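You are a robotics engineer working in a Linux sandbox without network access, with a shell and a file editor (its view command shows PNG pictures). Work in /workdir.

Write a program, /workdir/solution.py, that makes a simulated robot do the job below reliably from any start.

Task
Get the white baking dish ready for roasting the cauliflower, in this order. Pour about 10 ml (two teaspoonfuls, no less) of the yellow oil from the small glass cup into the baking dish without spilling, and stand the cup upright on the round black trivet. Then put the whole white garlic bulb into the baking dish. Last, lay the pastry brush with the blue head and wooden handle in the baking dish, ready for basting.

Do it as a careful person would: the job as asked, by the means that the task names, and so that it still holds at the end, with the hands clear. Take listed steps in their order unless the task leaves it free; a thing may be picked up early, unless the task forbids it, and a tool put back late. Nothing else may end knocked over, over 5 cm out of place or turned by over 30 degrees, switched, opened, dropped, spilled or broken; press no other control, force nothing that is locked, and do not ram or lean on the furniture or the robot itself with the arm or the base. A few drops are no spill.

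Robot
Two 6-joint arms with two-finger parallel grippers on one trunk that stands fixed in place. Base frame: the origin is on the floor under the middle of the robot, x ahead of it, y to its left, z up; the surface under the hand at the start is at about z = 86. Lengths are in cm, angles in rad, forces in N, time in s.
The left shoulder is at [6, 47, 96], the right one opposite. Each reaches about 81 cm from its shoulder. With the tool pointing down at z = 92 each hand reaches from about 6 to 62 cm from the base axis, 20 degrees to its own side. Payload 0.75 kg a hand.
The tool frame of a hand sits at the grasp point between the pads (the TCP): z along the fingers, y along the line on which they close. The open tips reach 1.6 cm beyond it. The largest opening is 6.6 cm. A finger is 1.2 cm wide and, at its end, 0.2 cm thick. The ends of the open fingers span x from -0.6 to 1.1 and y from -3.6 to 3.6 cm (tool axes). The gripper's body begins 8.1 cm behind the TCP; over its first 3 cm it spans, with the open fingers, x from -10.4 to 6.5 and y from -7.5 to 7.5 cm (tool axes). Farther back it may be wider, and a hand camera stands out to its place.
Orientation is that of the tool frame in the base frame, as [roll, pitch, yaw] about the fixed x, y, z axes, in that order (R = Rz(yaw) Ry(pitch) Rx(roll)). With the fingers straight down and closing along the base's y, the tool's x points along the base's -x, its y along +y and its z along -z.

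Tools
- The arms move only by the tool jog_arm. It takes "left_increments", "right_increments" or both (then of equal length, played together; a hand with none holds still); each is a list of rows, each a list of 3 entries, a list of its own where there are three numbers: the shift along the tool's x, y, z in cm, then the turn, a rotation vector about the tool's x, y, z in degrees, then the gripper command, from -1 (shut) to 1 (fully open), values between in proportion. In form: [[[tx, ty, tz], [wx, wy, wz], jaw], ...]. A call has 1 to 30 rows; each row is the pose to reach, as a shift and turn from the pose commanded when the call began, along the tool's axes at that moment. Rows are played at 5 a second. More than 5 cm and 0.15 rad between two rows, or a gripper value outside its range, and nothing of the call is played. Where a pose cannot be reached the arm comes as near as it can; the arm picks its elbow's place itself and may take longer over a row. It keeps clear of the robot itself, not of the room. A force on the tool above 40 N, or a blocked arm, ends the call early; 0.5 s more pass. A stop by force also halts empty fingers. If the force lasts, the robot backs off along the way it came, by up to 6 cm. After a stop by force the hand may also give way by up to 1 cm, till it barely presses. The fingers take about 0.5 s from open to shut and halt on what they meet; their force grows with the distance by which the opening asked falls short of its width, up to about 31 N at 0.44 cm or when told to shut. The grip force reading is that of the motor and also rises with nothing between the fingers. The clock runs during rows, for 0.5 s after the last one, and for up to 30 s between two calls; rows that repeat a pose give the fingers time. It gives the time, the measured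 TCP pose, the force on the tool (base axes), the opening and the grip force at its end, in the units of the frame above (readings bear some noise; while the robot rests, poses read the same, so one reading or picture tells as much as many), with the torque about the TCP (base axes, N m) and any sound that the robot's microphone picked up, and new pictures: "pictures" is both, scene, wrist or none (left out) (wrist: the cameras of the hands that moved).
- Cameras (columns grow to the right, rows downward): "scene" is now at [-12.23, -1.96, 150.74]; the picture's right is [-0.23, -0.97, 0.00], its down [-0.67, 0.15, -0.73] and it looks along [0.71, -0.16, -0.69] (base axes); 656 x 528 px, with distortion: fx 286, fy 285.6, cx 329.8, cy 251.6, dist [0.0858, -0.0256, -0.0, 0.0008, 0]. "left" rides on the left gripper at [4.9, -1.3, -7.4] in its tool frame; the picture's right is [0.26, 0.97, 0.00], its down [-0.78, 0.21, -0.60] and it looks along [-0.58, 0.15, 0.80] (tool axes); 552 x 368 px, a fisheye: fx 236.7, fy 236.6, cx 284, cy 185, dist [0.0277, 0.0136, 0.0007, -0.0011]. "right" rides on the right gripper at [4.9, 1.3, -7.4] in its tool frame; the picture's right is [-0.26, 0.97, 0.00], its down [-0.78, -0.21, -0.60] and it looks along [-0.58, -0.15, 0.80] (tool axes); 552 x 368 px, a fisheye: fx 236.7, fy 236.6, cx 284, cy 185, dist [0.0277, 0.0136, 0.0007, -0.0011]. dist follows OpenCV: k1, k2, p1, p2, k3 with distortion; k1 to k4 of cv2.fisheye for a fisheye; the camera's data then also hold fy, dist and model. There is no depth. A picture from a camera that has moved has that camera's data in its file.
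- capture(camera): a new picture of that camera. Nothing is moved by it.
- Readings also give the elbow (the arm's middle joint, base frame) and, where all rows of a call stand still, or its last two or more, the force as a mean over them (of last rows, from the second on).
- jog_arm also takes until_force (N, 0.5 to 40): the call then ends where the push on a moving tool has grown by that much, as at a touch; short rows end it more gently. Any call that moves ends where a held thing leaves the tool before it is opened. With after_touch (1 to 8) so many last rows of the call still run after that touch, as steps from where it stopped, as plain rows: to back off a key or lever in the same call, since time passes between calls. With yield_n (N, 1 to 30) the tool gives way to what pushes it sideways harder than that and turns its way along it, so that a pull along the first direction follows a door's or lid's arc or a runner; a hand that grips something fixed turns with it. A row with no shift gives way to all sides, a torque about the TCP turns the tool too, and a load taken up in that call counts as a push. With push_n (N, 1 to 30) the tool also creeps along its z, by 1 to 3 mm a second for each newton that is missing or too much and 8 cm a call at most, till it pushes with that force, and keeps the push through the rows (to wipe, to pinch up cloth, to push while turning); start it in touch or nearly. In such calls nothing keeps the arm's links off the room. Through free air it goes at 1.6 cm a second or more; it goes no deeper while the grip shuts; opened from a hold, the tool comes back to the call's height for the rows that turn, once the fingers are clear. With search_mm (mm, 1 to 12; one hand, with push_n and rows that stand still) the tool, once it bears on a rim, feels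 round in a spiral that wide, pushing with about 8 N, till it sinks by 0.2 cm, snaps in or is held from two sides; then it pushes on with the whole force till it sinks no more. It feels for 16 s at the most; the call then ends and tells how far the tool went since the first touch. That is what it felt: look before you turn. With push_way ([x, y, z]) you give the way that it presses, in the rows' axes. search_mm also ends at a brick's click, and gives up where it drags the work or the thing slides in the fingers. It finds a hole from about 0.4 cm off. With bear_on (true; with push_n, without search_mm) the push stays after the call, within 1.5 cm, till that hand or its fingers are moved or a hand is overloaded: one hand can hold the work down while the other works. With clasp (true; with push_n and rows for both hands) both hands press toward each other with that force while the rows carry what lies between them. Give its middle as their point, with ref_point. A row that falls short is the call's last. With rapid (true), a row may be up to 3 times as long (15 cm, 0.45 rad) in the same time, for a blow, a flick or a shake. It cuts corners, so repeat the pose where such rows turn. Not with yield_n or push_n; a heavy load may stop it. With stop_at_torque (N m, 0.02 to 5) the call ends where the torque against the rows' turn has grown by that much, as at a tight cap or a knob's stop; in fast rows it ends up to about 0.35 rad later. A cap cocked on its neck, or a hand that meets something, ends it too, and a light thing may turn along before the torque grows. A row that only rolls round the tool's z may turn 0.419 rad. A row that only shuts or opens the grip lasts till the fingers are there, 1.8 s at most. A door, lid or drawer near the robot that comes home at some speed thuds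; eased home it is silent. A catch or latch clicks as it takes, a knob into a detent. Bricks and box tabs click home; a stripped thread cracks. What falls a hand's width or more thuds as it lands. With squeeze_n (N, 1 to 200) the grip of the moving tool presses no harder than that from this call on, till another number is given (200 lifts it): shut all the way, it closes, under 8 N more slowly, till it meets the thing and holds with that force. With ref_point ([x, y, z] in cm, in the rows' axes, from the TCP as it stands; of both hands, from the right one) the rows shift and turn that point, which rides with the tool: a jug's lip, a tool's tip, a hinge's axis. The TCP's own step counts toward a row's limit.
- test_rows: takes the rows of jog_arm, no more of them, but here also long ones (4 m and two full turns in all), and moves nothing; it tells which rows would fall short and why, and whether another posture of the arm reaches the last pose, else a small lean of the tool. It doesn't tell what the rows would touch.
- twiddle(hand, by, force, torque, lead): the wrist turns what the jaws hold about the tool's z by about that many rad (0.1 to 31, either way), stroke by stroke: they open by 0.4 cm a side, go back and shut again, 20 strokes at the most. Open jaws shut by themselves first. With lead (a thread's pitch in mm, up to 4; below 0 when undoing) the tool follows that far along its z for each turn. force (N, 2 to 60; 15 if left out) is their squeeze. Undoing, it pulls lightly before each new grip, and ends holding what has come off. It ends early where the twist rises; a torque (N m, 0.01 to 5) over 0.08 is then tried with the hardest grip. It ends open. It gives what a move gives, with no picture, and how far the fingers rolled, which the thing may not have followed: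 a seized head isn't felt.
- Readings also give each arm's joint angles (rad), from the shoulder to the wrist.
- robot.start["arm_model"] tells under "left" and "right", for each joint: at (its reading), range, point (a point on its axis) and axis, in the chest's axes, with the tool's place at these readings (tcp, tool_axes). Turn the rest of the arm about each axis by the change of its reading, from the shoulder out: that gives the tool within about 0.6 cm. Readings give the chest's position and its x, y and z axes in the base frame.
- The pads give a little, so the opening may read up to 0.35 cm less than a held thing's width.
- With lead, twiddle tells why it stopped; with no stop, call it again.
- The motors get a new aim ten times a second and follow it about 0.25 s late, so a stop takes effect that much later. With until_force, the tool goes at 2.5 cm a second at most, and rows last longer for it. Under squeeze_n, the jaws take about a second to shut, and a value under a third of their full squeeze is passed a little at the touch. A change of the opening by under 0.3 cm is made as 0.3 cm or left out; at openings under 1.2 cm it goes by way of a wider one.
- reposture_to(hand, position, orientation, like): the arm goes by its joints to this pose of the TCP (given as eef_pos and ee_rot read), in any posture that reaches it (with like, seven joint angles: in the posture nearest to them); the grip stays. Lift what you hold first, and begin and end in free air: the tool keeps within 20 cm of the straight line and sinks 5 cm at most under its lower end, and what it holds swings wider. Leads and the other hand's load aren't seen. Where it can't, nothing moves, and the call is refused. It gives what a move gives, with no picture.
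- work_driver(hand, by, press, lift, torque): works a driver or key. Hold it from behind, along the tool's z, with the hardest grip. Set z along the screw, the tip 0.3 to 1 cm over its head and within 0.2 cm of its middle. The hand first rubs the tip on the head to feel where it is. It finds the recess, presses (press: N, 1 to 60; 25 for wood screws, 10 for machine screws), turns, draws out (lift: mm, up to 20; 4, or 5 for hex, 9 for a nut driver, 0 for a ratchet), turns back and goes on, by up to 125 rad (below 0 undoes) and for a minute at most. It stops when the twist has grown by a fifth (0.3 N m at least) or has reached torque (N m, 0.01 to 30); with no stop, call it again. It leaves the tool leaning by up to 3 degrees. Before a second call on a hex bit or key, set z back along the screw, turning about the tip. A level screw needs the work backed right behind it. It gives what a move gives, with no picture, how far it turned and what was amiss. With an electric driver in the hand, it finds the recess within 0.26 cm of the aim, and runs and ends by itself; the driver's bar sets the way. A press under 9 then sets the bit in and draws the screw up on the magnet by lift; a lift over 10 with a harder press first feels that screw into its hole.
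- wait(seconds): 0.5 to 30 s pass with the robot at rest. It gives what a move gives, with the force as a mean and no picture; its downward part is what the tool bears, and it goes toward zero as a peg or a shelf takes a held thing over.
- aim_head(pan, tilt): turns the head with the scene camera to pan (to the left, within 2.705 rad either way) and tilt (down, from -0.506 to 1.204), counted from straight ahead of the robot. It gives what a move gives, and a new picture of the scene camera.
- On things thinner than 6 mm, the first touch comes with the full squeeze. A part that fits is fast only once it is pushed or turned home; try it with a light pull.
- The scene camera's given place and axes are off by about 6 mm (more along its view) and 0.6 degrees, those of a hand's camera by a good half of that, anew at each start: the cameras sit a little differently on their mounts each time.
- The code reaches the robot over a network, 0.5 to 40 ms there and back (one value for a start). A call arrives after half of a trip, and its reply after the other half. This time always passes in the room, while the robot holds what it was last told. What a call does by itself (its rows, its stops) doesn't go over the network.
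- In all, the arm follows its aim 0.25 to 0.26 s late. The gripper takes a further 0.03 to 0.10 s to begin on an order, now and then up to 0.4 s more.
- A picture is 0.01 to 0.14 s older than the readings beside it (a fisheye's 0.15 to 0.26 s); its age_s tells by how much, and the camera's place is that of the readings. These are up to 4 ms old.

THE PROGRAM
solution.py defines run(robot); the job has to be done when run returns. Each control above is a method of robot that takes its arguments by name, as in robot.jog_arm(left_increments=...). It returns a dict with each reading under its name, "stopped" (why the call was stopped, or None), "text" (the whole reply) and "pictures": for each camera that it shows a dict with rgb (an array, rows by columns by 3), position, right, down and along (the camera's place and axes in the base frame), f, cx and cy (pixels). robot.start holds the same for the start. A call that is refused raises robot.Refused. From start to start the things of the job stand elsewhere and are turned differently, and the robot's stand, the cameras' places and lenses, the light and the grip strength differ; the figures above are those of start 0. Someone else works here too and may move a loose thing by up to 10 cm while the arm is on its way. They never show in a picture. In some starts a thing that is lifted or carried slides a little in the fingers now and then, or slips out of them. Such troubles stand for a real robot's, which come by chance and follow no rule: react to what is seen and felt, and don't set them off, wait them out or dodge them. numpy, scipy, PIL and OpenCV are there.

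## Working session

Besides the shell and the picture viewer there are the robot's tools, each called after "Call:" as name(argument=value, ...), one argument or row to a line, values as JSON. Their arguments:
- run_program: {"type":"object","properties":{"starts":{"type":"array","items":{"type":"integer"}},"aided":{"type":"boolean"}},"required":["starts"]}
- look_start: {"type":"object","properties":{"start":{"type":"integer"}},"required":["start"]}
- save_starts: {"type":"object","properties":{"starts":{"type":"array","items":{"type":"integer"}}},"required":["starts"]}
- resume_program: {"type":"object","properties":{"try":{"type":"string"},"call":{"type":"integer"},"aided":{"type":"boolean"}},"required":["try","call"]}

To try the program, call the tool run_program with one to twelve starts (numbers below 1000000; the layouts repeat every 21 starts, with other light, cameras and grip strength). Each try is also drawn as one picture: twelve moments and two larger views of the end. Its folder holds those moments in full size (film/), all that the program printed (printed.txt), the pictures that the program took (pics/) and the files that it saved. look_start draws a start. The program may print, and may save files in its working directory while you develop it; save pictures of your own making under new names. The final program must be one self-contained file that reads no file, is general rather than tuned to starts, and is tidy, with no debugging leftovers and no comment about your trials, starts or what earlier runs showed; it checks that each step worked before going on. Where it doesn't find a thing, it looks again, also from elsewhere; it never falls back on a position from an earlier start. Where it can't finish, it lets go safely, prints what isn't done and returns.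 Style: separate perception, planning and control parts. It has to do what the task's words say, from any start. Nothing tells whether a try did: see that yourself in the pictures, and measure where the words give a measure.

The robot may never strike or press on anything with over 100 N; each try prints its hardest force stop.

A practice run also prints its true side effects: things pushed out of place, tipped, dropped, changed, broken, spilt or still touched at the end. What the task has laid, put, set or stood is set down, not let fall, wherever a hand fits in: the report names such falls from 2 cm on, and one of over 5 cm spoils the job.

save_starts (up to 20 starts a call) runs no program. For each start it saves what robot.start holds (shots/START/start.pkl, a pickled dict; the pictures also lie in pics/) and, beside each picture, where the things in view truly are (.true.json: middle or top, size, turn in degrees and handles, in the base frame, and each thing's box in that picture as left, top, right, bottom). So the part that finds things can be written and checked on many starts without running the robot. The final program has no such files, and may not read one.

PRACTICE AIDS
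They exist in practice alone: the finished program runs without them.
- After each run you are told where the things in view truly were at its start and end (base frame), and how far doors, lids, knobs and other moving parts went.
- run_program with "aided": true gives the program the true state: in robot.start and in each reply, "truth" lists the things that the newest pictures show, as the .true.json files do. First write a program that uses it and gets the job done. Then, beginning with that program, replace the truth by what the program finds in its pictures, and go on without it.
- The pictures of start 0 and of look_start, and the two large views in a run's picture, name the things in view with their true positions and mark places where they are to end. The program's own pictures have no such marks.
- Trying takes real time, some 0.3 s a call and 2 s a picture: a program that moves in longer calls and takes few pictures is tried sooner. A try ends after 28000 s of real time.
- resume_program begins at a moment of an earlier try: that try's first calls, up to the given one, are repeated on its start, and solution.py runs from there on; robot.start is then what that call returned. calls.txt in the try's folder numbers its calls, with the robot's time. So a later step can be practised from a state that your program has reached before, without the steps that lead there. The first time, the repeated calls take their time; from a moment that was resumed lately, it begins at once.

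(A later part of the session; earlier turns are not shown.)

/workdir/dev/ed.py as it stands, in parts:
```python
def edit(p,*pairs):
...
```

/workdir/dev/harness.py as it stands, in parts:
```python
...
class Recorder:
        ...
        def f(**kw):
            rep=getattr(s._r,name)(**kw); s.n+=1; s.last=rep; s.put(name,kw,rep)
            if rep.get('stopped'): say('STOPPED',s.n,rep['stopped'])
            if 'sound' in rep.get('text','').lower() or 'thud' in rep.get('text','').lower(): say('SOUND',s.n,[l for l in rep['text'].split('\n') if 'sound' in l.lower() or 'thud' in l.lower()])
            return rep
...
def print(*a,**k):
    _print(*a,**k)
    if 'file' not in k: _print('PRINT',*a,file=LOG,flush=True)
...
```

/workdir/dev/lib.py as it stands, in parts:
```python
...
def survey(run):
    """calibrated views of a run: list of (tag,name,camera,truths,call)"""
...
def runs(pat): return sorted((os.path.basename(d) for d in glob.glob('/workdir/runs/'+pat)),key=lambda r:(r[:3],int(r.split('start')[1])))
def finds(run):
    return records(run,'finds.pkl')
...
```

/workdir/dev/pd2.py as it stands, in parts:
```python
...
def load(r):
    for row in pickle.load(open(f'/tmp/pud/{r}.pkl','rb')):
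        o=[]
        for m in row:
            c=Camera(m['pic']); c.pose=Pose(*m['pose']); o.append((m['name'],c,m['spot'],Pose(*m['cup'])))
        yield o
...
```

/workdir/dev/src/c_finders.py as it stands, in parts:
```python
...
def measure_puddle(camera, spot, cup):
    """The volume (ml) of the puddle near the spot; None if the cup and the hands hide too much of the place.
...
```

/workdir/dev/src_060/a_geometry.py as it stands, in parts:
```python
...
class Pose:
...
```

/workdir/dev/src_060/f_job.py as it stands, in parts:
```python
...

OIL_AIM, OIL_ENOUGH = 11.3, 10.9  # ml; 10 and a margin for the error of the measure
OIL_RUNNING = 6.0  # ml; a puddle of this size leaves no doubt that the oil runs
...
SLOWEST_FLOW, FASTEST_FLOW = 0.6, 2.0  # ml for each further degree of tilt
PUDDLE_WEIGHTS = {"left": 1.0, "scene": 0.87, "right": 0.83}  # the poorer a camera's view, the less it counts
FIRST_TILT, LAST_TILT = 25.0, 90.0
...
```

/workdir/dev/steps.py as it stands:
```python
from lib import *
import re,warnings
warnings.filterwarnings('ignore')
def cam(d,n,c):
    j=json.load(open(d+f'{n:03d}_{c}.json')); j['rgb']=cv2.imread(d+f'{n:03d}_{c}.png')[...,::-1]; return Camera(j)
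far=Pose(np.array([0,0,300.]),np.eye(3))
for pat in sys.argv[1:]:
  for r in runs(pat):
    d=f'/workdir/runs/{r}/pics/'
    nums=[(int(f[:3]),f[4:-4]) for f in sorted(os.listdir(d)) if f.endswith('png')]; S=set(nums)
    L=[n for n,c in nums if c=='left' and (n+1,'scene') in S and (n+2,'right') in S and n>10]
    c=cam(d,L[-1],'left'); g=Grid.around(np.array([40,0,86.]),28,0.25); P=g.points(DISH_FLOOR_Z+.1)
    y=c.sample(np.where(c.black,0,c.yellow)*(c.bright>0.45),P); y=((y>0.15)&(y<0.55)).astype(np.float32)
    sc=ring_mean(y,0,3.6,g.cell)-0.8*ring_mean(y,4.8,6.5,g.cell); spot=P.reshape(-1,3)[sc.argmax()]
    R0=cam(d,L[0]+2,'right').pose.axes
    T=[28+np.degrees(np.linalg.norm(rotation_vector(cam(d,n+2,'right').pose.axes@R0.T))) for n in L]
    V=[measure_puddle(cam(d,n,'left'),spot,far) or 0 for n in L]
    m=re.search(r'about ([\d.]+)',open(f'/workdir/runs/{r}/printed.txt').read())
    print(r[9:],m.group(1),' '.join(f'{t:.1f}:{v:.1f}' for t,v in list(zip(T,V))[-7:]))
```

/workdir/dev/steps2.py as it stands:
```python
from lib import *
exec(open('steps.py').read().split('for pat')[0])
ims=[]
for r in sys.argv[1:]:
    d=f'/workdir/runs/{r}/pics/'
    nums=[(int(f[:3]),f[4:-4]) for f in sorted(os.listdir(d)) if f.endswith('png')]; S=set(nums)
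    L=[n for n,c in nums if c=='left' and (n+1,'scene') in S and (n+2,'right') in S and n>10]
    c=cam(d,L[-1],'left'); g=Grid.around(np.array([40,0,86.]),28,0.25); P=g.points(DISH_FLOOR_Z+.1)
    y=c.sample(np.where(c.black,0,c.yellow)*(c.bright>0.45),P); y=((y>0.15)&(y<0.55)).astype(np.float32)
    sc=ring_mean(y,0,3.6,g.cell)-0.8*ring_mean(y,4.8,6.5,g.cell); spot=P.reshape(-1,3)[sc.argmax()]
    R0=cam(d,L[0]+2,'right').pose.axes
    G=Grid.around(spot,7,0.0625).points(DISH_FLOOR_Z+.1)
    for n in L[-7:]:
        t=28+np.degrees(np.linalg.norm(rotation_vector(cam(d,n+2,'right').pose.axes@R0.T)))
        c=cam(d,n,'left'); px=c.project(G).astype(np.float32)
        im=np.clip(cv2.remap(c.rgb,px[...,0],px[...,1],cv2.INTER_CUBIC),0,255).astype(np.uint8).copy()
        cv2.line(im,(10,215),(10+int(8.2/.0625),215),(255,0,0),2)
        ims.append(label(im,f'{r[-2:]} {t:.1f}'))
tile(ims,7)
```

```bash
cd /workdir/dev; cat src/c_finders.py
```

```text
# ======================================================================================
# Perception: the things of the job
# ======================================================================================

def climb(score, start, steps, rounds=5, width=2):
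    """The numbers near the start with the best score, searched on ever finer lattices, and that score."""
    best, steps = np.array(start, float), np.array(steps, float)
    lattice = np.array(list(product(range(-width, width + 1), repeat=len(best))))
    for _ in range(rounds):
        candidates = best + lattice * steps
        scores = score(candidates)
        best, steps = candidates[scores.argmax()], steps * (0.5 if width > 1 else 0.7)
    return best, float(scores.max())


def scatter(score, usual, rounds=8, count=3000):
    """The change from zero with the best score, searched at random; changes beyond the usual ones count for less."""
    chance, usual = np.random.default_rng(0), np.array(usual, float)
    best, spread = np.zeros((1, len(usual))), usual
    for _ in range(rounds):
        parents = best[chance.integers(len(best), size=count)]
        changes = np.r_[best, parents + spread * chance.normal(size=parents.shape)]
        scores = score(changes) - 0.006 * ((changes / usual) ** 2).sum(1)
        best, spread = changes[np.argsort(-scores)[:40]], spread * 0.6
    return best[0], float(scores.max())


def laid_out(points, placings):
    """Points of a thing's own frame for each of many placings (x, y, yaw) on the table."""
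    axes = rotation(np.radians(placings[:, 2:3]) * UP)
    return np.einsum("nij,pj->npi", axes, points) + at_height(placings[:, None], 0.0)


def contrast(camera, image, inner, outer, full):
    """For each row of point pairs: how clearly the image is higher at the inner ones, from -1 to 1."""
    step = camera.sample(image, inner, np.nan) - camera.sample(image, outer, np.nan)
    return np.tanh(np.nan_to_num(step) / full).mean(1)


def ring_kernel(inner, outer, cell):
    span = np.arange(-math.ceil(outer / cell), math.ceil(outer / cell) + 1) * cell
    radius = np.hypot(span[:, None], span[None])
    kernel = ((radius >= inner) & (radius <= outer)).astype(np.float32)
    return kernel / kernel.sum()


def ring_mean(image, inner, outer, cell):
    return cv2.filter2D(image.astype(np.float32), -1, ring_kernel(inner, outer, cell), borderType=cv2.BORDER_CONSTANT)


def edges(seen, faint):
    """The direction of a top view's slope, as a complex number, and how clear it is, from 0 to 1."""
    down, across = np.nan_to_num(np.gradient(blurred(seen, 0.8)))
    return np.exp(1j * np.arctan2(down, across)), 1 - faint ** 2 / (down ** 2 + across ** 2 + faint ** 2)


def peaks(score, grid, floor, spacing):
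    """Places on the table where the score is highest nearby and above the floor, the best first."""
    size = 2 * round(spacing / grid.cell) + 1
    cells = np.argwhere((score >= cv2.dilate(score, np.ones((size, size), np.uint8))) & (score > floor))
    return grid.to_table(cells[np.argsort(-score[tuple(cells.T)])])


def search_grid(near, reach, cell):
    return Grid(TABLE_X, TABLE_Y, cell) if near is None else Grid.around(near, reach, cell)


def rounded_outline(half_size, radius, z):
    """Points round a rectangle with round corners, and the outward direction at each."""
    far = circle(20.0, 72)[:, :2]
    for _ in range(8):
        core = np.clip(far, radius - half_size, half_size - radius)
        outward = (far - core) / np.linalg.norm(far - core, axis=1, keepdims=True)
        edge = core + radius * outward
        far = far * ((np.linalg.norm(edge, axis=1) + 0.05) / np.linalg.norm(far, axis=1))[:, None]
    return at_height(edge, z), at_height(outward, 0.0)


def dish_score(camera):
    """A function that tells how well placings of the dish fit the picture, judged that deep beside its outline."""
    handles = np.array([[DISH_HALF_SPAN[0] * end, y, DISH_RIM_Z - 0.3] for end in (1, -1) for y in range(-4, 5)])
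    parts = (rounded_outline(DISH_HALF_SIZE, DISH_CORNER_RADIUS, DISH_RIM_Z),
             rounded_outline(DISH_HALF_SIZE - 1.3, DISH_CORNER_RADIUS - 0.7, TABLE_Z + 0.7),
             (handles, np.sign(handles) * [1, 0, 0]))
    points, outward = (np.concatenate(part) for part in zip(*parts))
    whiteness = np.clip(camera.bright, 0.15, 0.55)
    wood = (np.abs(camera.bright) < 0.25).astype(np.float32)

    def score(placings, depth=0.6):
        inner, outer = (laid_out(points + way * depth * outward, placings) for way in (-1, 1))
        return contrast(camera, whiteness, inner, outer, 0.4) - camera.sample(wood, inner).mean(1)

    return score


def best_dish_placing(score, middle, reach):
    fits, shifts = [], list(product(np.arange(-reach, reach + 0.1, 1.5), repeat=2))
    for yaws in (range(0, 60, 10), range(60, 120, 10), range(120, 180, 10)):
        placings = np.array([[*(middle[:2] + shift), yaw] for shift in shifts for yaw in yaws])
        fits.append(climb(score, placings[score(placings, 1.5).argmax()], [0.7, 0.7, 4]))
    return max(fits, key=lambda fit: fit[1])


def find_dish(camera):
    """The pose of the dish's foot (x along its length) in a picture from far off, or None."""
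    grid = search_grid(None, 0, 0.5)
    fullness = ring_mean(camera.sample(camera.bright, grid.points(DISH_RIM_Z - 1)) > 0.4, 0, 12, grid.cell)
    if fullness.max() < 0.4:
        return None
    placing, quality = best_dish_placing(dish_score(camera), peaks(fullness, grid, 0.39, 10)[0], 7.5)
    return lying_at(placing, placing[2]) if quality > 0.1 else None


def dish_misfit(camera, dish):
    """By how much better another place than the known one fits what shows of the dish beside the arm."""
    score = dish_score(camera)
    here = climb(score, [*dish.position[:2], bearing(dish.axes[:, 0])], [0.25, 0.25, 1.2], rounds=3)[1]
    return best_dish_placing(score, dish.position, 10.5)[1] - here


def find_trivet(camera):
    """The middle of the trivet's top, known by its dark round edge and its bars, or None."""
    grid = search_grid(None, 0, 0.25)
    way, clarity = edges(camera.sample(camera.bright, grid.points(TABLE_Z + 0.9), np.nan), 0.03)
    ring = ring_kernel(TRIVET_RADIUS, TRIVET_RADIUS + 0.6, grid.cell)
    span = np.arange(len(ring)) - len(ring) // 2
    outward = -np.exp(-1j * np.arctan2(span[:, None], span[None]))
    edge = np.mean([fftconvolve(clarity * way ** k, ring * outward ** k, "same").real for k in (1, 2, 3, 4)], 0)
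    bars = np.abs(fftconvolve(clarity * way ** 2, ring_kernel(0, TRIVET_RADIUS - 1.5, grid.cell), "same"))
    found = peaks(0.7 * edge + 0.3 * bars, grid, 0.36, 8)
    return at_height(found[0], TRIVET_TOP_Z) if len(found) else None


def oil_map(camera, grid):
    """How much each place looks like the oil in a glass: olive, and no brighter than the wood."""
    points = grid.points(TABLE_Z + 1.5)
    bright, warm, green = (camera.sample(image, points) for image in (camera.bright, camera.warm, camera.green))
    green, warm = (ring_mean(image, 0, 2.2, grid.cell) - ring_mean(image, 5, 7, grid.cell) for image in (green, warm))
    plain = ring_mean(np.abs(bright - ring_mean(bright, 5, 7, grid.cell)) < 0.3, 0, 2.2, grid.cell)
    return np.tanh(green / 0.04) * plain * np.clip(0.6 + warm / 0.15, 0.3, 1.0)


def beside_dish(camera, dish, points):
    """Whether points lie neither in the dish nor behind it."""
    return inside_dish(dish, [points, camera.crossing(points, DISH_RIM_Z)], DISH_HALF_SPAN).max(0) < -0.5


def guess_cup_places(camera, dish):
    """Places where the oil cup may stand, from a picture taken far off, the likeliest first."""
    grid = search_grid(None, 0, 0.4)
    score = oil_map(camera, grid) * beside_dish(camera, dish, grid.points(TABLE_Z + 1.5))
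    return at_height(peaks(score, grid, 0.2, 4), TABLE_Z)


def rim_image(camera):
    """High along thin greenish lines, such as the bead of the cup's rim."""
    green = np.log(camera.rgb + 20) @ GREEN_AXIS
    ridge = np.tanh((blurred(green, 1.8) - blurred(green, 6)) / 0.015)
    return ridge * (blurred(camera.rgb.mean(2), 1.5) > 45)


def find_cup(camera, near, floor_z=TABLE_Z):
    """The pose of the standing cup's rim in a close picture, or None."""
    grid, ridge = search_grid(near, 18, 0.12), rim_image(camera)
    rim_z, rim = floor_z + CUP_RIM_HEIGHT, circle(CUP_RIM_RADIUS, 72)
    score = ring_mean(camera.sample(ridge, grid.points(rim_z)), CUP_RIM_RADIUS - 0.15, CUP_RIM_RADIUS + 0.15, grid.cell)
    for place in peaks(score, grid, 0.2, 3)[:3]:
        middle, quality = climb(lambda c: camera.sample(ridge, c[:, None] + rim).mean(1),
                                at_height(place, rim_z), [0.2, 0.2, 0.1], rounds=4, width=4)
        contents = camera.sample(camera.bright, (middle - 2.8 * UP + circle(1.5, 24))[None])
        if quality > 0.35 and np.median(contents) < 0.45:
            return Pose(middle, np.eye(3))
    return None


def find_held_cup(camera, expected):
    """The pose of the held cup's rim, which may have swung about its pinched wall or slid; None if not seen."""
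    ridge, eye = rim_image(camera) * (camera.yellow < 0.3), expected.inverse().place(camera.pose.position)
    rim, pinch = circle(CUP_RIM_RADIUS, 72), np.array([0, CUP_RIM_RADIUS, -1.0])

    def swings(changes):
        return rotation(np.radians(changes[:, :3] * [1, 1, 0]))

    def score(changes):
        axes = swings(changes)
        points = np.einsum("nij,pj->npi", axes, rim - pinch) + pinch + changes[:, None, 2:]
        seen_from_above = ((eye - points[:, 0]) * axes[:, :, 2]).sum(1) > 1.0
        pixels = camera.project(expected.place(points))
        lengths = np.clip(np.linalg.norm(pixels - np.roll(pixels, 1, 1), axis=-1), 1e-3, 25)
        return seen_from_above * np.average(camera.sample(ridge, expected.place(points)), 1, lengths)

    change, quality = scatter(score, [6, 12, 0.6, 0.3, 0.4])
    swing = swings(change[None])[0]
    return expected @ Pose(pinch + change[2:] - swing @ pinch, swing) if quality > 0.18 else None


def measure_puddle(camera, spot, cup):
    """The volume (ml) of the puddle near the spot; None if the cup and the hands hide too much of the place.

    An edge that is seen on one side only leaves the size in doubt, so the volume is then put lower.
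    """
    yellow = np.where(camera.black | camera.covered(cup.place(cup_surface(0.5))), np.nan, camera.yellow)
    ring, surface = circle(1.0, 72), DISH_FLOOR_Z + OIL_FILM / 2
    around = camera.sample(yellow, (at_height(spot, surface) + 5 * ring)[None], np.nan)
    if np.isfinite(around).mean() < 0.3:
        return None
    yellow = np.clip(yellow - np.clip(np.nanpercentile(around, 20), -0.1, 0.1), 0.03, 0.3)

    def score(circles):
        middles, radii = at_height(circles[:, None], surface), circles[:, 2, None, None]
        return contrast(camera, yellow, middles + ring * (radii - 0.3), middles + ring * (radii + 0.3), 0.2)

    circles = np.array([[*(spot[:2] + shift), radius] for shift in product(np.arange(-2, 2.1, 0.25), repeat=2)
                        for radius in np.arange(1.0, 7.0, 0.2)])
    (*middle, radius), quality = climb(score, circles[score(circles).argmax()], [0.12, 0.12, 0.1])
    radii = np.arange(radius / 2, radius + 1.5, 0.04)
    rays = camera.sample(yellow, at_height(middle, surface) + ring[:, None] * radii[:, None], np.nan)
    steps = np.nan_to_num(rays[:, :-8] - rays[:, 8:])
    seen = steps.max(1) > 0.08
    if quality <= 0.2 or seen.sum() <= 8:
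        return 0.0
    radius, one_sided = np.median(radii[4 + steps[seen].argmax(1)]), np.linalg.norm(ring[seen].mean(0))
    return float(math.pi * radius ** 2 * OIL_FILM * np.interp(one_sided, [0.55, 0.9], [1.0, 0.75]))


def guess_garlic_places(camera, dish, near=None, faintest=0.25):
    """Places of small white round things beside the dish, the one with the most garlic-like tint first."""
    grid, middle = search_grid(near, 16, 0.25), (GARLIC_WAIST + 0.3) * UP
    points = grid.points(TABLE_Z) + middle
    white = np.clip(camera.sample(camera.bright, points), 0.1, 0.7)
    score = ring_mean(white, 0, GARLIC_RADIUS - 0.3, grid.cell) - ring_mean(white, 3.4, 4.4, grid.cell)
    places = at_height(peaks(blurred(score, 1) * beside_dish(camera, dish, points), grid, faintest, 3), TABLE_Z)
    tint, disc = camera.warm - 3 * camera.green, np.r_[circle(0.7, 16), circle(1.4, 16)] + middle
    return sorted(places, key=lambda place: -np.median(camera.sample(tint, (place + disc)[None])))


def find_garlic(camera, near, dish):
    """The garlic's pose in a close picture from above, or None. It is round and, unlike a heap of salt, smooth."""
    edge, grain = circle(1.0, 54), np.abs(blurred(camera.bright, 0.7) - blurred(camera.bright, 2.5))

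    def score(places):
        waists = at_height(places, TABLE_Z + GARLIC_WAIST)[:, None]
        return contrast(camera, camera.bright, waists + edge * (GARLIC_RADIUS - 0.35),
                        waists + edge * (GARLIC_RADIUS + 0.05), 0.5)

    for guess in guess_garlic_places(camera, dish, near, faintest=0.1):
        place, quality = climb(score, guess[:2], [0.2, 0.2], rounds=3, width=5)
        skin = at_height(place, TABLE_Z + GARLIC_WAIST) + np.array([0.6, 1.0, 1.4, 1.8])[:, None, None] * edge
        if quality - 8 * np.median(camera.sample(grain, skin)) > 0.38:
            return lying_at(place, 0)
    return None


def find_garlic_in_dish(camera, dish):
    """Its place, or None. White on white, it shows as a cluster of edges that run every way."""
    grid = Grid.around(dish.position, 14, 0.2)
    points = grid.points(DISH_FLOOR_Z + 0.7)
    way, clarity = edges(camera.sample(np.log(camera.rgb[..., 0] + 8), points), 0.02)
    clarity *= camera.sample(eroded((camera.yellow < 0.2) & ~camera.black, 5), points)
    clarity *= inside_dish(dish, camera.crossing(points, DISH_RIM_Z)) > 1.2
    disc = ring_kernel(0, GARLIC_RADIUS, grid.cell)
    aligned = np.abs(fftconvolve(clarity * way ** 2, disc, "same"))
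    found = peaks(fftconvolve(clarity, disc, "same") - aligned, grid, 0.37, 5)
    return at_height(found[0], DISH_FLOOR_Z) if len(found) else None


def brush_edges():
    """Pairs of points across the brush's outline, in its frame; the first of each pair is warmer in colour."""
    z, half, neck = 0.7 * BRUSH_THICKNESS, BRUSH_LENGTH / 2, BRUSH_LENGTH / 2 - BRUSH_HEAD_LENGTH
    handle, head = np.linspace(0.8 - half, neck - 0.3, 24), np.linspace(neck + 0.3, half - 0.6, 10)
    pairs = [([x, 0.45 * side, z], [x, 1.45 * side, z]) for x in handle for side in (1, -1)]
    pairs += [([x, 2.3 * side, z], [x, 1.3 * side, z]) for x in head for side in (1, -1)]
    pairs += [([neck - 0.4, y, z], [neck + 0.4, y, z]) for y in np.linspace(-0.7, 0.7, 10)]
    pairs += [([0.4 - half, y, z], [-0.4 - half, y, z]) for y in np.linspace(-0.45, 0.45, 6)]
    pairs += [([half + 1.0, y, z], [half - 0.6, y, z]) for y in np.linspace(-0.7, 0.7, 10)]
    return np.array(pairs).transpose(1, 0, 2)


def find_brush(camera, near=None, floor_z=TABLE_Z, expected=None):
    """The pose of the brush's middle on its floor (x toward the blue head), or None.

    The search starts from blue patches, and from where the head is expected, which may be outside the picture.
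    """
    grid, z = search_grid(near, 24, 0.3), floor_z + 0.7 * BRUSH_THICKNESS
    warm, (warmer, colder) = blurred(camera.warm, 0.8), brush_edges() + floor_z * UP

    def score(placings):
        return contrast(camera, warm, laid_out(warmer, placings), laid_out(colder, placings), 0.4)

    heads = list(peaks(ring_mean(camera.sample(warm, grid.points(z)) < -0.3, 0, 3, grid.cell), grid, 0.15, 4)[:4])
    if expected is not None:
        heads.append(expected.place([(BRUSH_LENGTH - BRUSH_HEAD_LENGTH) / 2, 0, 0])[:2])
    fits = []
    for blue in heads:
        placings = np.array([[*(blue - back * heading(yaw)[:2] + side * heading(yaw + 90)[:2]), yaw]
                             for yaw in range(0, 360, 4) for back in range(4, 11) for side in (-0.5, 0, 0.5)])
        fits.append(climb(score, placings[score(placings).argmax()], [0.4, 0.4, 2]))
    placing, quality = max(fits, key=lambda fit: fit[1], default=(None, 0))
    in_view = 1.0 if expected is None else np.isfinite(camera.sample(warm, expected.place(warmer)[None], np.nan)).mean()
    return lying_at(placing, placing[2], floor_z) if quality > np.clip(0.5 * in_view, 0.15, 0.3) else None


def measure_brush_droop(camera, tool, held):
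    """How much lower than expected an end of the held brush hangs, as it may have swung between the fingers."""
    warm, expected, pinch = blurred(camera.warm, 0.8), tool @ held, held.inverse().place([0, 0, 1.1])
    ends = np.array([[BRUSH_LENGTH / 2, 0, 0], [-BRUSH_LENGTH / 2, 0, 0]])

    def changed(points, changes):
        axes = rotation(np.radians(np.pad(changes[:, :2], ((0, 0), (1, 0)))))
        return np.einsum("nij,pj->npi", axes, points - pinch) + pinch + changes[:, None, 2:]

    def score(changes):
        return contrast(camera, warm, *(expected.place(changed(side, changes)) for side in brush_edges()), 0.4)

    change, _ = scatter(score, [20, 3, 0.7, 0.3, 0.4], rounds=6, count=1500)
    return max(0.0, -changed(ends, change[None])[..., 2].min())


def find_brush_in_dish(camera, dish):
    """Its pose, if its middle lies well within the dish's rim; else None."""
    brush = find_brush(camera, dish.position, DISH_FLOOR_Z)
    return brush if brush is not None and inside_dish(dish, brush.position) > 1.5 else None
```

```bash
cd /workdir/dev; python steps2.py 068_start630003 068_start630007 068_start630012 068_start630002; for s in 630002 630003 630006 630007 630008 630012 630013 630015 630017 630020 630023 630024; do echo == $s; grep measure_puddle ../runs/068_start$s/log.txt | awk '{printf "%s(%s) ", $3,$4; if(NR%3==0) print $NF, $(NF-10)}' | tail -6; done
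```

```text
== 630002
0.00(q0.05) 0.00(q0.03) 0.00(q0.01) 37.3 91.3],
0.00(q0.02) 0.00(q0.03) 0.00(q0.01) 39.6 91.4],
0.00(q0.02) 0.00(q0.02) 0.00(q0.01) 43.0 91.5],
2.55(q0.52) 0.00(q0.03) 0.45(q0.37) 46.3 91.4],
7.37(q0.55) 0.00(q0.03) 7.40(q0.48) 48.5 91.5],
11.06(q0.58) 0.00(q0.19) 11.03(q0.53) 51.2 91.5],
== 630003
5.56(q0.50) 0.27(q0.27) 7.65(q0.47) 49.0 91.2],
8.01(q0.47) 8.69(q0.27) 11.03(q0.52) 51.5 91.2],
7.74(q0.49) 9.74(q0.31) 11.30(q0.54) 52.3 91.3],
8.41(q0.50) 9.11(q0.33) 11.65(q0.54) 53.4 91.4],
9.47(q0.49) 9.76(q0.33) 12.38(q0.55) 54.5 91.3],
10.86(q0.45) 11.89(q0.35) 14.68(q0.55) 55.1 91.3],
== 630006
0.14(q0.38) 0.00(q0.02) 0.00(q0.01) 45.9 91.6],
2.67(q0.73) 0.00(q0.02) 0.19(q0.41) 49.4 91.7],
6.26(q0.64) 0.00(q0.08) 5.66(q0.47) 52.0 91.7],
9.53(q0.64) 7.58(q0.31) 9.11(q0.52) 54.5 91.8],
10.71(q0.64) 8.76(q0.31) 9.96(q0.53) 55.2 91.9],
12.02(q0.65) 9.95(q0.34) 11.56(q0.55) 56.6 91.8],
== 630007
0.00(q0.01) 0.00(q0.01) 0.00(q0.01) 43.0 43)
0.15(q0.78) 0.00(q0.01) 0.00(q0.01) 45.7 81.0,
2.47(q0.83) 0.00(q0.01) 0.00(q0.01) 49.2 82.0,
6.78(q0.65) 0.18(q0.22) 0.20(q0.36) 51.9 83.0,
10.21(q0.64) 8.23(q0.32) 8.17(q0.32) 54.3 84.0,
11.23(q0.64) 9.34(q0.33) 7.30(q0.36) 55.2 84.0,
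== 630008
0.00(q0.00) 0.00(q0.01) 0.00(q0.02) 45.8 26.0,
0.27(q0.84) 0.00(q0.01) None(q0.00) 49.0 26.0,
3.19(q0.68) 0.17(q0.22) 0.00(q0.02) 51.8 25.0,
6.55(q0.63) 5.69(q0.33) None(q0.00) 55.1 25.0,
9.87(q0.63) 10.57(q0.45) None(q0.00) 57.5 24.0,
11.49(q0.62) 12.02(q0.47) None(q0.00) 58.3 24.0,
== 630012
0.00(q0.00) 0.00(q0.00) 0.00(q0.00) 45.9 91.7],
0.00(q0.06) 0.00(q0.00) 0.14(q0.35) 48.8 91.5],
4.46(q0.38) 0.14(q0.29) 4.30(q0.46) 52.3 91.7],
8.22(q0.48) 6.99(q0.31) 8.38(q0.53) 55.1 91.7],
10.37(q0.50) 9.41(q0.33) 10.54(q0.55) 56.4 91.8],
10.17(q0.51) 10.07(q0.32) 10.24(q0.56) 57.4 91.7],
== 630013
0.00(q0.06) 0.00(q0.01) 0.00(q0.00) 36.7 91.8],
0.00(q0.06) 0.00(q0.01) 0.00(q0.00) 40.0 91.9],
0.69(q0.56) 0.00(q0.01) 0.00(q0.00) 43.1 91.9],
1.94(q0.54) 0.00(q0.01) 0.97(q0.47) 46.0 91.9],
8.25(q0.55) 0.00(q0.20) 7.29(q0.50) 49.1 92.0],
11.00(q0.52) 9.67(q0.25) 10.03(q0.53) 50.3 91.9],
== 630015
0.00(q0.01) 0.00(q0.01) 0.00(q0.00) 46.1 91.9],
0.51(q0.85) 0.00(q0.02) 0.00(q0.00) 48.9 91.9],
4.38(q0.64) 0.00(q0.03) 3.69(q0.37) 52.1 92.0],
6.44(q0.62) 0.00(q0.11) 5.28(q0.47) 54.8 92.0],
9.95(q0.62) 6.64(q0.23) 9.27(q0.52) 57.4 92.1],
11.35(q0.61) 11.46(q0.28) 11.04(q0.53) 58.5 92.1],
== 630017
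0.00(q0.02) 0.00(q0.03) 0.00(q0.00) 46.0 91.4],
0.68(q0.41) 0.00(q0.01) 0.00(q0.16) 49.1 91.3],
3.46(q0.46) 0.00(q0.24) 6.31(q0.47) 51.4 91.4],
8.91(q0.48) 6.71(q0.26) 9.69(q0.53) 55.3 91.5],
10.11(q0.47) 6.70(q0.28) 10.51(q0.55) 56.0 91.5],
10.94(q0.45) 9.04(q0.29) 11.41(q0.55) 57.3 91.6],
== 630020
0.00(q0.03) 0.00(q0.02) 0.00(q0.00) 39.9 91.1],
0.15(q0.54) 0.00(q0.01) 0.00(q0.00) 43.0 91.1],
1.04(q0.76) 0.00(q0.02) 0.00(q0.01) 46.1 91.1],
4.55(q0.63) 0.00(q0.04) 4.51(q0.43) 48.7 91.3],
9.88(q0.61) 1.10(q0.25) 10.39(q0.53) 51.9 91.2],
12.32(q0.62) 10.77(q0.31) 13.28(q0.53) 53.2 91.4],
== 630023
0.00(q0.00) 0.00(q0.01) 0.00(q0.00) 40.2 91.3],
0.43(q0.55) 0.00(q0.01) 0.00(q0.13) 43.3 -116.0,
1.19(q0.51) 0.00(q0.01) 0.17(q0.41) 45.7 91.3],
7.78(q0.56) 0.00(q0.01) 8.30(q0.50) 48.9 91.4],
10.42(q0.57) 11.46(q0.22) 12.26(q0.53) 50.6 91.3],
11.35(q0.56) 0.00(q0.18) 11.86(q0.54) 51.8 91.4],
== 630024
0.00(q0.04) 0.00(q0.01) 0.00(q0.01) 40.3 91.4],
0.00(q0.04) 0.00(q0.01) 0.00(q0.01) 43.0 -100.0,
0.00(q0.17) 0.00(q0.01) 0.00(q0.01) 45.7 91.4],
5.02(q0.54) 0.00(q0.01) 5.56(q0.43) 49.2 91.5],
6.37(q0.51) 0.00(q0.06) 8.01(q0.48) 51.9 91.5],
11.32(q0.52) 7.57(q0.28) 12.58(q0.53) 54.3 -99.0,
```

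View /workdir/dev/v.png

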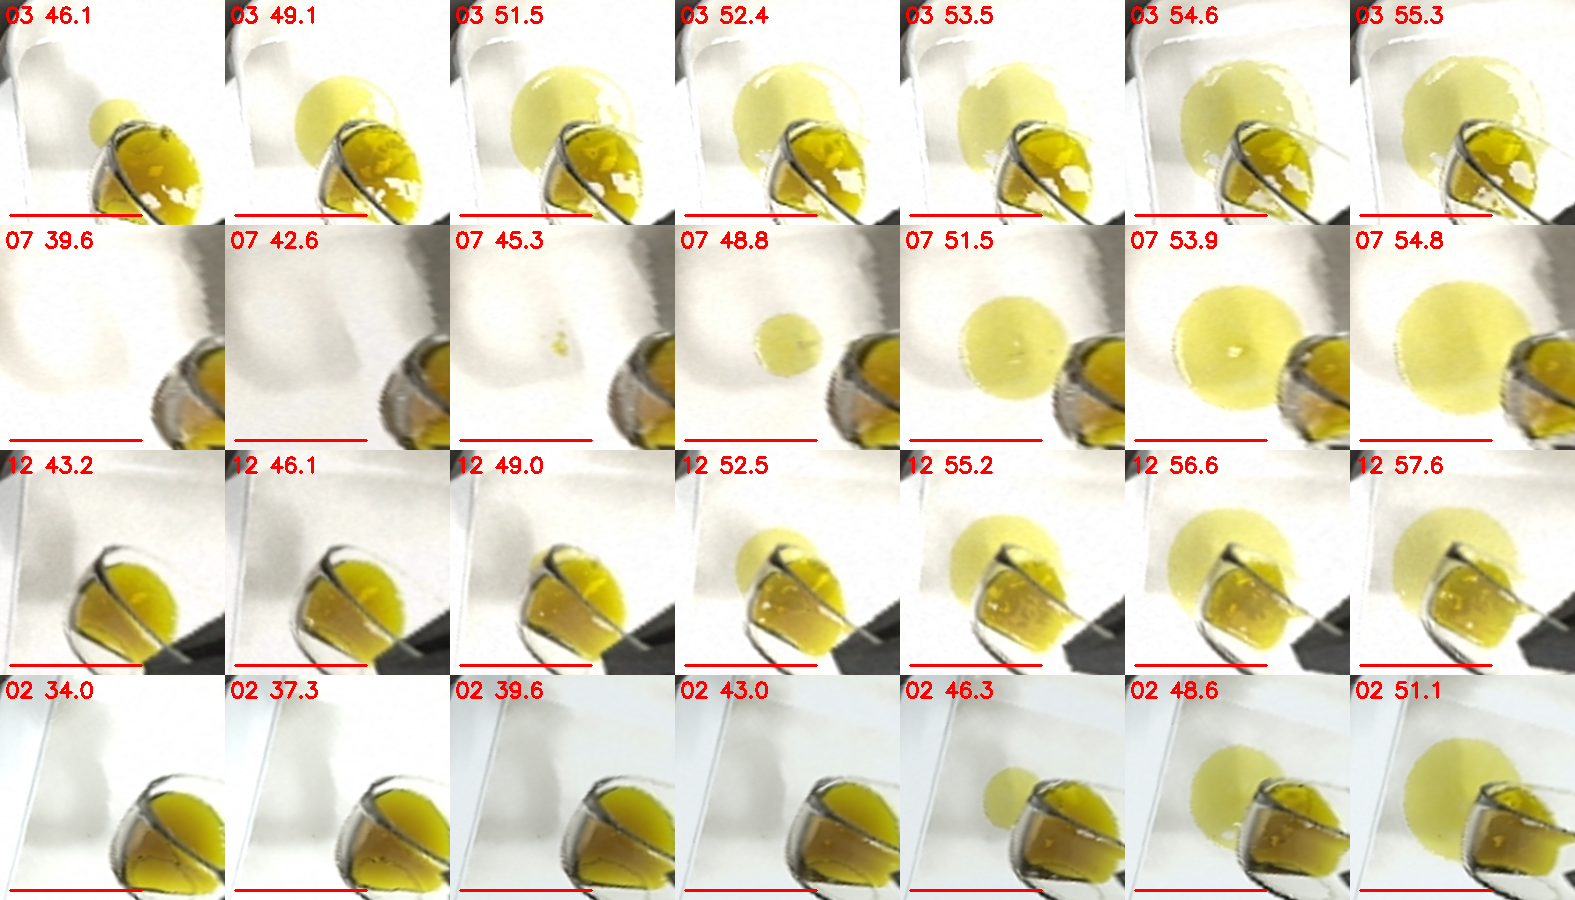

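```bash
cd /workdir/dev; cat pud9.py; echo ------; cat lastpud.py; echo -----; cat lib.py; ls ../runs | cut -c1-3 | uniq -c | tail -30 | tr '\n' ' '
```

```text
import pickle,numpy as np
np.set_printoptions(precision=3,suppress=True)
D=pickle.load(open('/tmp/edges.pkl','rb')); print(len(D))
V={'ms':lambda e:np.mean(e**2),'med':lambda e:np.median(e)**2,'clip':lambda e:np.mean(np.clip(e,np.median(e)-.4,np.median(e)+.4)**2)}
for n,f in V.items():
    g=lambda e:np.nan if e is None else f(e)
    A=np.array([[g(e) for e in row] for r,row,off in D]); O=np.array([[g(e) for e in off] for r,row,off in D]); B=np.array([V['ms'](row[0]) for r,row,off in D])
    print(n,'left/ms',np.nanpercentile(A[:,0]/B,[0,5,50,95,100]))
    for j in (1,2): print('   cam',j,np.nanpercentile(A[:,j]/A[:,0],[25,50,75,95,100]))
    print('   wrong mask',np.nanpercentile(O/A[:,:1],[0,5,50,95,99,100]))
------
import sys
from lib import *
ims=[]
for r in sys.argv[1:]:
    names=sorted(os.path.basename(f) for f in glob.glob(f'/workdir/runs/{r}/pics/*.png'))
    idx=[i for i in range(len(names)-2) if 'left' in names[i] and 'scene' in names[i+1] and 'right' in names[i+2] and int(names[i][:3])>60 and int(names[i+2][:3])-int(names[i][:3])==2]
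    for i in (idx[-1],):
        im=cv2.imread(f'/workdir/runs/{r}/pics/{names[i]}')[...,::-1][20:220,130:430]
        ims.append(label(cv2.resize(im,None,fx=1.6,fy=1.6,interpolation=cv2.INTER_CUBIC),r[9:]+' '+names[i][:3]))
tile(ims,3)
-----
import glob,pickle,sys,time,json,os
for _f in sorted(glob.glob('/workdir/dev/src/*.py')): exec(compile(open(_f).read(),_f,'exec'))
np.set_printoptions(precision=2,suppress=True,linewidth=200)
def records(run,name='rec.pkl'):
    f=open(f'/workdir/runs/{run}/{name}','rb'); out=[]
    while True:
        try: out.append(pickle.load(f))
        except (EOFError,pickle.UnpicklingError): return out
def truth(rep,name):
    for t in rep.get('truth',[]):
        if t['name']==name: return t
def viewof(rep,name):
    return name,Camera(rep['pictures'][name]),None if name=='scene' else np.array(rep[name+'_joint angles'])[JOINTS]
def tile(ims,cols,out='v.png'):
    ims=[np.clip(i if i.ndim==3 else np.dstack([i]*3),0,255).astype(np.uint8) for i in ims]
    h=max(i.shape[0] for i in ims);w=max(i.shape[1] for i in ims)
    ims=[cv2.copyMakeBorder(i,0,h-i.shape[0],0,w-i.shape[1],0) for i in ims]
    while len(ims)%cols: ims.append(np.zeros_like(ims[0]))
    cv2.imwrite(out,np.vstack([np.hstack(ims[i:i+cols]) for i in range(0,len(ims),cols)])[...,::-1])
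def survey(run):
    """calibrated views of a run: list of (tag,name,camera,truths,call)"""
    R=records(run); st=R[0][4]; K={h:Kinematics(st,h) for h in ('right','left')}; cal=Calibration(K)
    caps=[];last={}
    for n,name,tag,kw,rep in R:
        last={**last,**rep}
        if name=='capture': caps.append((n,tag,kw['camera'],last))
    f=f'/workdir/runs/{run}/cal.npy'
    if os.path.exists(f): cal.values=np.load(f)
    else:
        print(run,cal.fit([viewof(rep,c) for n,tag,c,rep in caps if tag=='cal'])); np.save(f,cal.values)
    out=[];T={}
    for n,tag,c,rep in caps:
        v=viewof(rep,c); v[1].pose=cal.true_pose(*v); T={**T,**{t['name']:t for t in rep.get('truth',[])}}
        if c!='scene': v[1].tool=K[c].forward(v[2]+cal.joint_offsets(c))
        out.append((tag,c,v[1],T,n))
    return out
def runs(pat): return sorted((os.path.basename(d) for d in glob.glob('/workdir/runs/'+pat)),key=lambda r:(r[:3],int(r.split('start')[1])))
def finds(run):
    return records(run,'finds.pkl')
def dots(im,c,pts,col=(255,0,0),s=1):
    for u in c.project(pts): cv2.circle(im,(int(u[0]*s),int(u[1]*s)),1,col,-1)
def label(im,t): cv2.putText(im,str(t),(5,22),0,0.7,(255,0,0),2); return im
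      4 040       2 041      12 042      12 043      12 044      12 045       2 046       1 047       1 048       1 049       1 050       4 051      12 052      12 053      12 054      10 055       1 056      10 057       1 058      12 059      12 060       1 061       1 062       1 063       1 064       1 065      12 066       3 067      12 068      12 069 
```

```bash
cd /workdir/dev; cat pud8.py; ls ../runs/05[2-9]*/finds.pkl ../runs/04[2-5]*/finds.pkl 2>/dev/null | cut -d/ -f3 | cut -c1-3 | uniq -c; nproc
```

```text
from lib import *
import inspect
src=open('src/c_finders.py').read(); a=src.index('def measure_puddle'); b=src.index('def guess_garlic')
s=src[a:b].replace('def measure_puddle','def edges_of'); s=s[:s.index('    return math.pi')]+'    return edge if quality>0.2 and len(edge)>8 else None\n'
exec(s)
out=[]
for r in runs('029_*')+runs('03[034]_*'):
    S={n:cam for tag,c,cam,T,n in survey(r)}; F=[f for f in finds(r) if f[0]=='measure_puddle']
    for k in range(0,len(F),3):
        if (F[k][5] or 0)<7: continue
        cup=Pose(*F[k][4][1])
        if cup.axes[2,2]>0.9: continue
        row=[edges_of(S[f[1]],f[4][0],cup) for f in F[k:k+3]]
        off=[edges_of(S[F[k][1]],F[k][4][0],cup.shifted(d)) for d in ([1.5,0,0],[-1.5,0,0],[0,1.5,0],[0,-1.5,0],[0,0,2])]
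        out.append((r,row,off))
pickle.dump(out,open('/tmp/edges.pkl','wb'))
     12 042
     12 043
     12 052
     10 055
      1 056
     10 057
      1 058
     12 059
2
```

```bash
cd /workdir/dev; cat > pud10.py <<'E'
from lib import *
out={}
for r in sum([runs(p+'_*') for p in sys.argv[2:]],[]):
    try:
        F=[f for f in finds(r) if f[0]=='measure_puddle']
        if not F: continue
        S={n:cam for tag,c,cam,T,n in survey(r)}
    except Exception as e: print(r,e); continue
    rows=[]
    for k in range(0,len(F)-2,3):
        if max((f[5] or 0) for f in F[k:k+3])<5: continue
        cup=Pose(*F[k][4][1])
        v=[measure_puddle(S[f[1]],f[4][0],cup) for f in F[k:k+3]]
        rows.append([np.nan if x is None else x for x in v]+[math.degrees(math.acos(cup.axes[2,2]))])
    out[r]=np.array(rows)
pickle.dump(out,open(sys.argv[1],'wb'))
E
(python pud10.py /tmp/p10a.pkl 042 043 052 & python pud10.py /tmp/p10b.pkl 055 057 059 068; wait) 2>&1 | tail
cat > pud11.py <<'E'
import pickle,numpy as np
np.set_printoptions(precision=2,suppress=True,linewidth=200)
D={**pickle.load(open('/tmp/p10a.pkl','rb')),**pickle.load(open('/tmp/p10b.pkl','rb'))}
A=np.concatenate([v for v in D.values() if len(v)]); A=A[A[:,0]>7]; print(len(D),len(A))
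for j in (1,2): print(j,np.nanpercentile(A[:,j]/A[:,0],[5,25,50,75,90,95,99,100]))
for r,v in D.items():
    if len(v) and np.nanmax(v[-2:,1:3]/v[-2:,:1])>1.1: print(r,*v[-3:])
E
python pud11.py
```

```text
48 116
1 [0.   0.14 0.81 0.95 1.05 1.09 1.24 1.36]
2 [0.66 0.95 1.01 1.05 1.12 1.34 1.45 1.46]
042_start2017 [ 8.06  0.    8.74 55.09] [ 9.83  0.   10.16 56.48] [11.33 12.38 13.27 57.79]
043_start2019 [ 4.68  0.12  6.98 52.07] [ 8.08  9.27 11.27 54.53] [ 8.52 11.6  12.38 55.96]
052_start4202 [ 7.28  0.    7.08 48.88] [ 9.55  0.   10.88 51.14] [11.34  0.   13.05 51.94]
052_start4204 [ 9.06  8.46  9.3  57.64] [10.19  0.77  9.39 58.6 ] [12.27 12.18 13.59 59.67]
052_start4216 [ 1.29  7.97  8.35 48.93] [10.36 11.23 10.86 50.65]
052_start4220 [ 4.91  0.    5.71 51.52] [11.25  9.45 11.99 54.64]
052_start4224 [ 4.87  0.27  6.72 51.85] [11.43 10.84 12.58 54.86]
068_start630003 [ 8.41  9.11 11.65 53.42] [ 9.47  9.76 12.38 54.54] [10.86 11.89 14.68 55.14]
068_start630023 [ 7.78  0.    8.3  48.85] [10.42 11.46 12.26 50.61] [11.35  0.   11.86 51.82]
068_start630024 [ 5.02  0.    5.56 49.16] [ 6.37  0.    8.01 51.91] [11.32  7.57 12.58 54.3 ]
```

```bash
cd /workdir/dev; python - <<'E'
from ed import edit
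edit('f_job.py',('OIL_AIM, OIL_ENOUGH = 11.3, 10.9','OIL_AIM, OIL_ENOUGH = 11.8, 11.3'),('"scene": 0.87, "right": 0.83','"scene": 0.87, "right": 0.94'))
E
python mk.py; cp ../solution.py final_070.py; rm -rf src_070; cp -r src src_070; awk 'length>120' ../solution.py | wc -l; grep -c harness ../solution.py; python -m pyflakes ../solution.py 2>&1 | head; diff final_060.py final_070.py
```

```text
0
0
python3.13: No module named pyflakes
663c663,666
<     """The volume (ml) of the puddle near the spot; None if the cup and the hands hide too much of the place."""
---
>     """The volume (ml) of the puddle near the spot; None if the cup and the hands hide too much of the place.
> 
>     An edge that is seen on one side only leaves the size in doubt, so the volume is then put lower.
>     """
681,682c684,688
<     edge = radii[4 + steps.argmax(1)][steps.max(1) > 0.08]
<     return math.pi * float(np.median(edge)) ** 2 * OIL_FILM if quality > 0.2 and len(edge) > 8 else 0.0
---
>     seen = steps.max(1) > 0.08
>     if quality <= 0.2 or seen.sum() <= 8:
>         return 0.0
>     radius, one_sided = np.median(radii[4 + steps[seen].argmax(1)]), np.linalg.norm(ring[seen].mean(0))
>     return float(math.pi * radius ** 2 * OIL_FILM * np.interp(one_sided, [0.55, 0.9], [1.0, 0.75]))
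1309c1315
< OIL_AIM, OIL_ENOUGH = 11.3, 10.9  # ml; 10 and a margin for the error of the measure
---
> OIL_AIM, OIL_ENOUGH = 11.8, 11.3  # ml; 10 and a margin for the error of the measure
1313c1319
< PUDDLE_WEIGHTS = {"left": 1.0, "scene": 0.87, "right": 0.83}  # the poorer a camera's view, the less it counts
---
> PUDDLE_WEIGHTS = {"left": 1.0, "scene": 0.87, "right": 0.94}  # the poorer a camera's view, the less it counts
```

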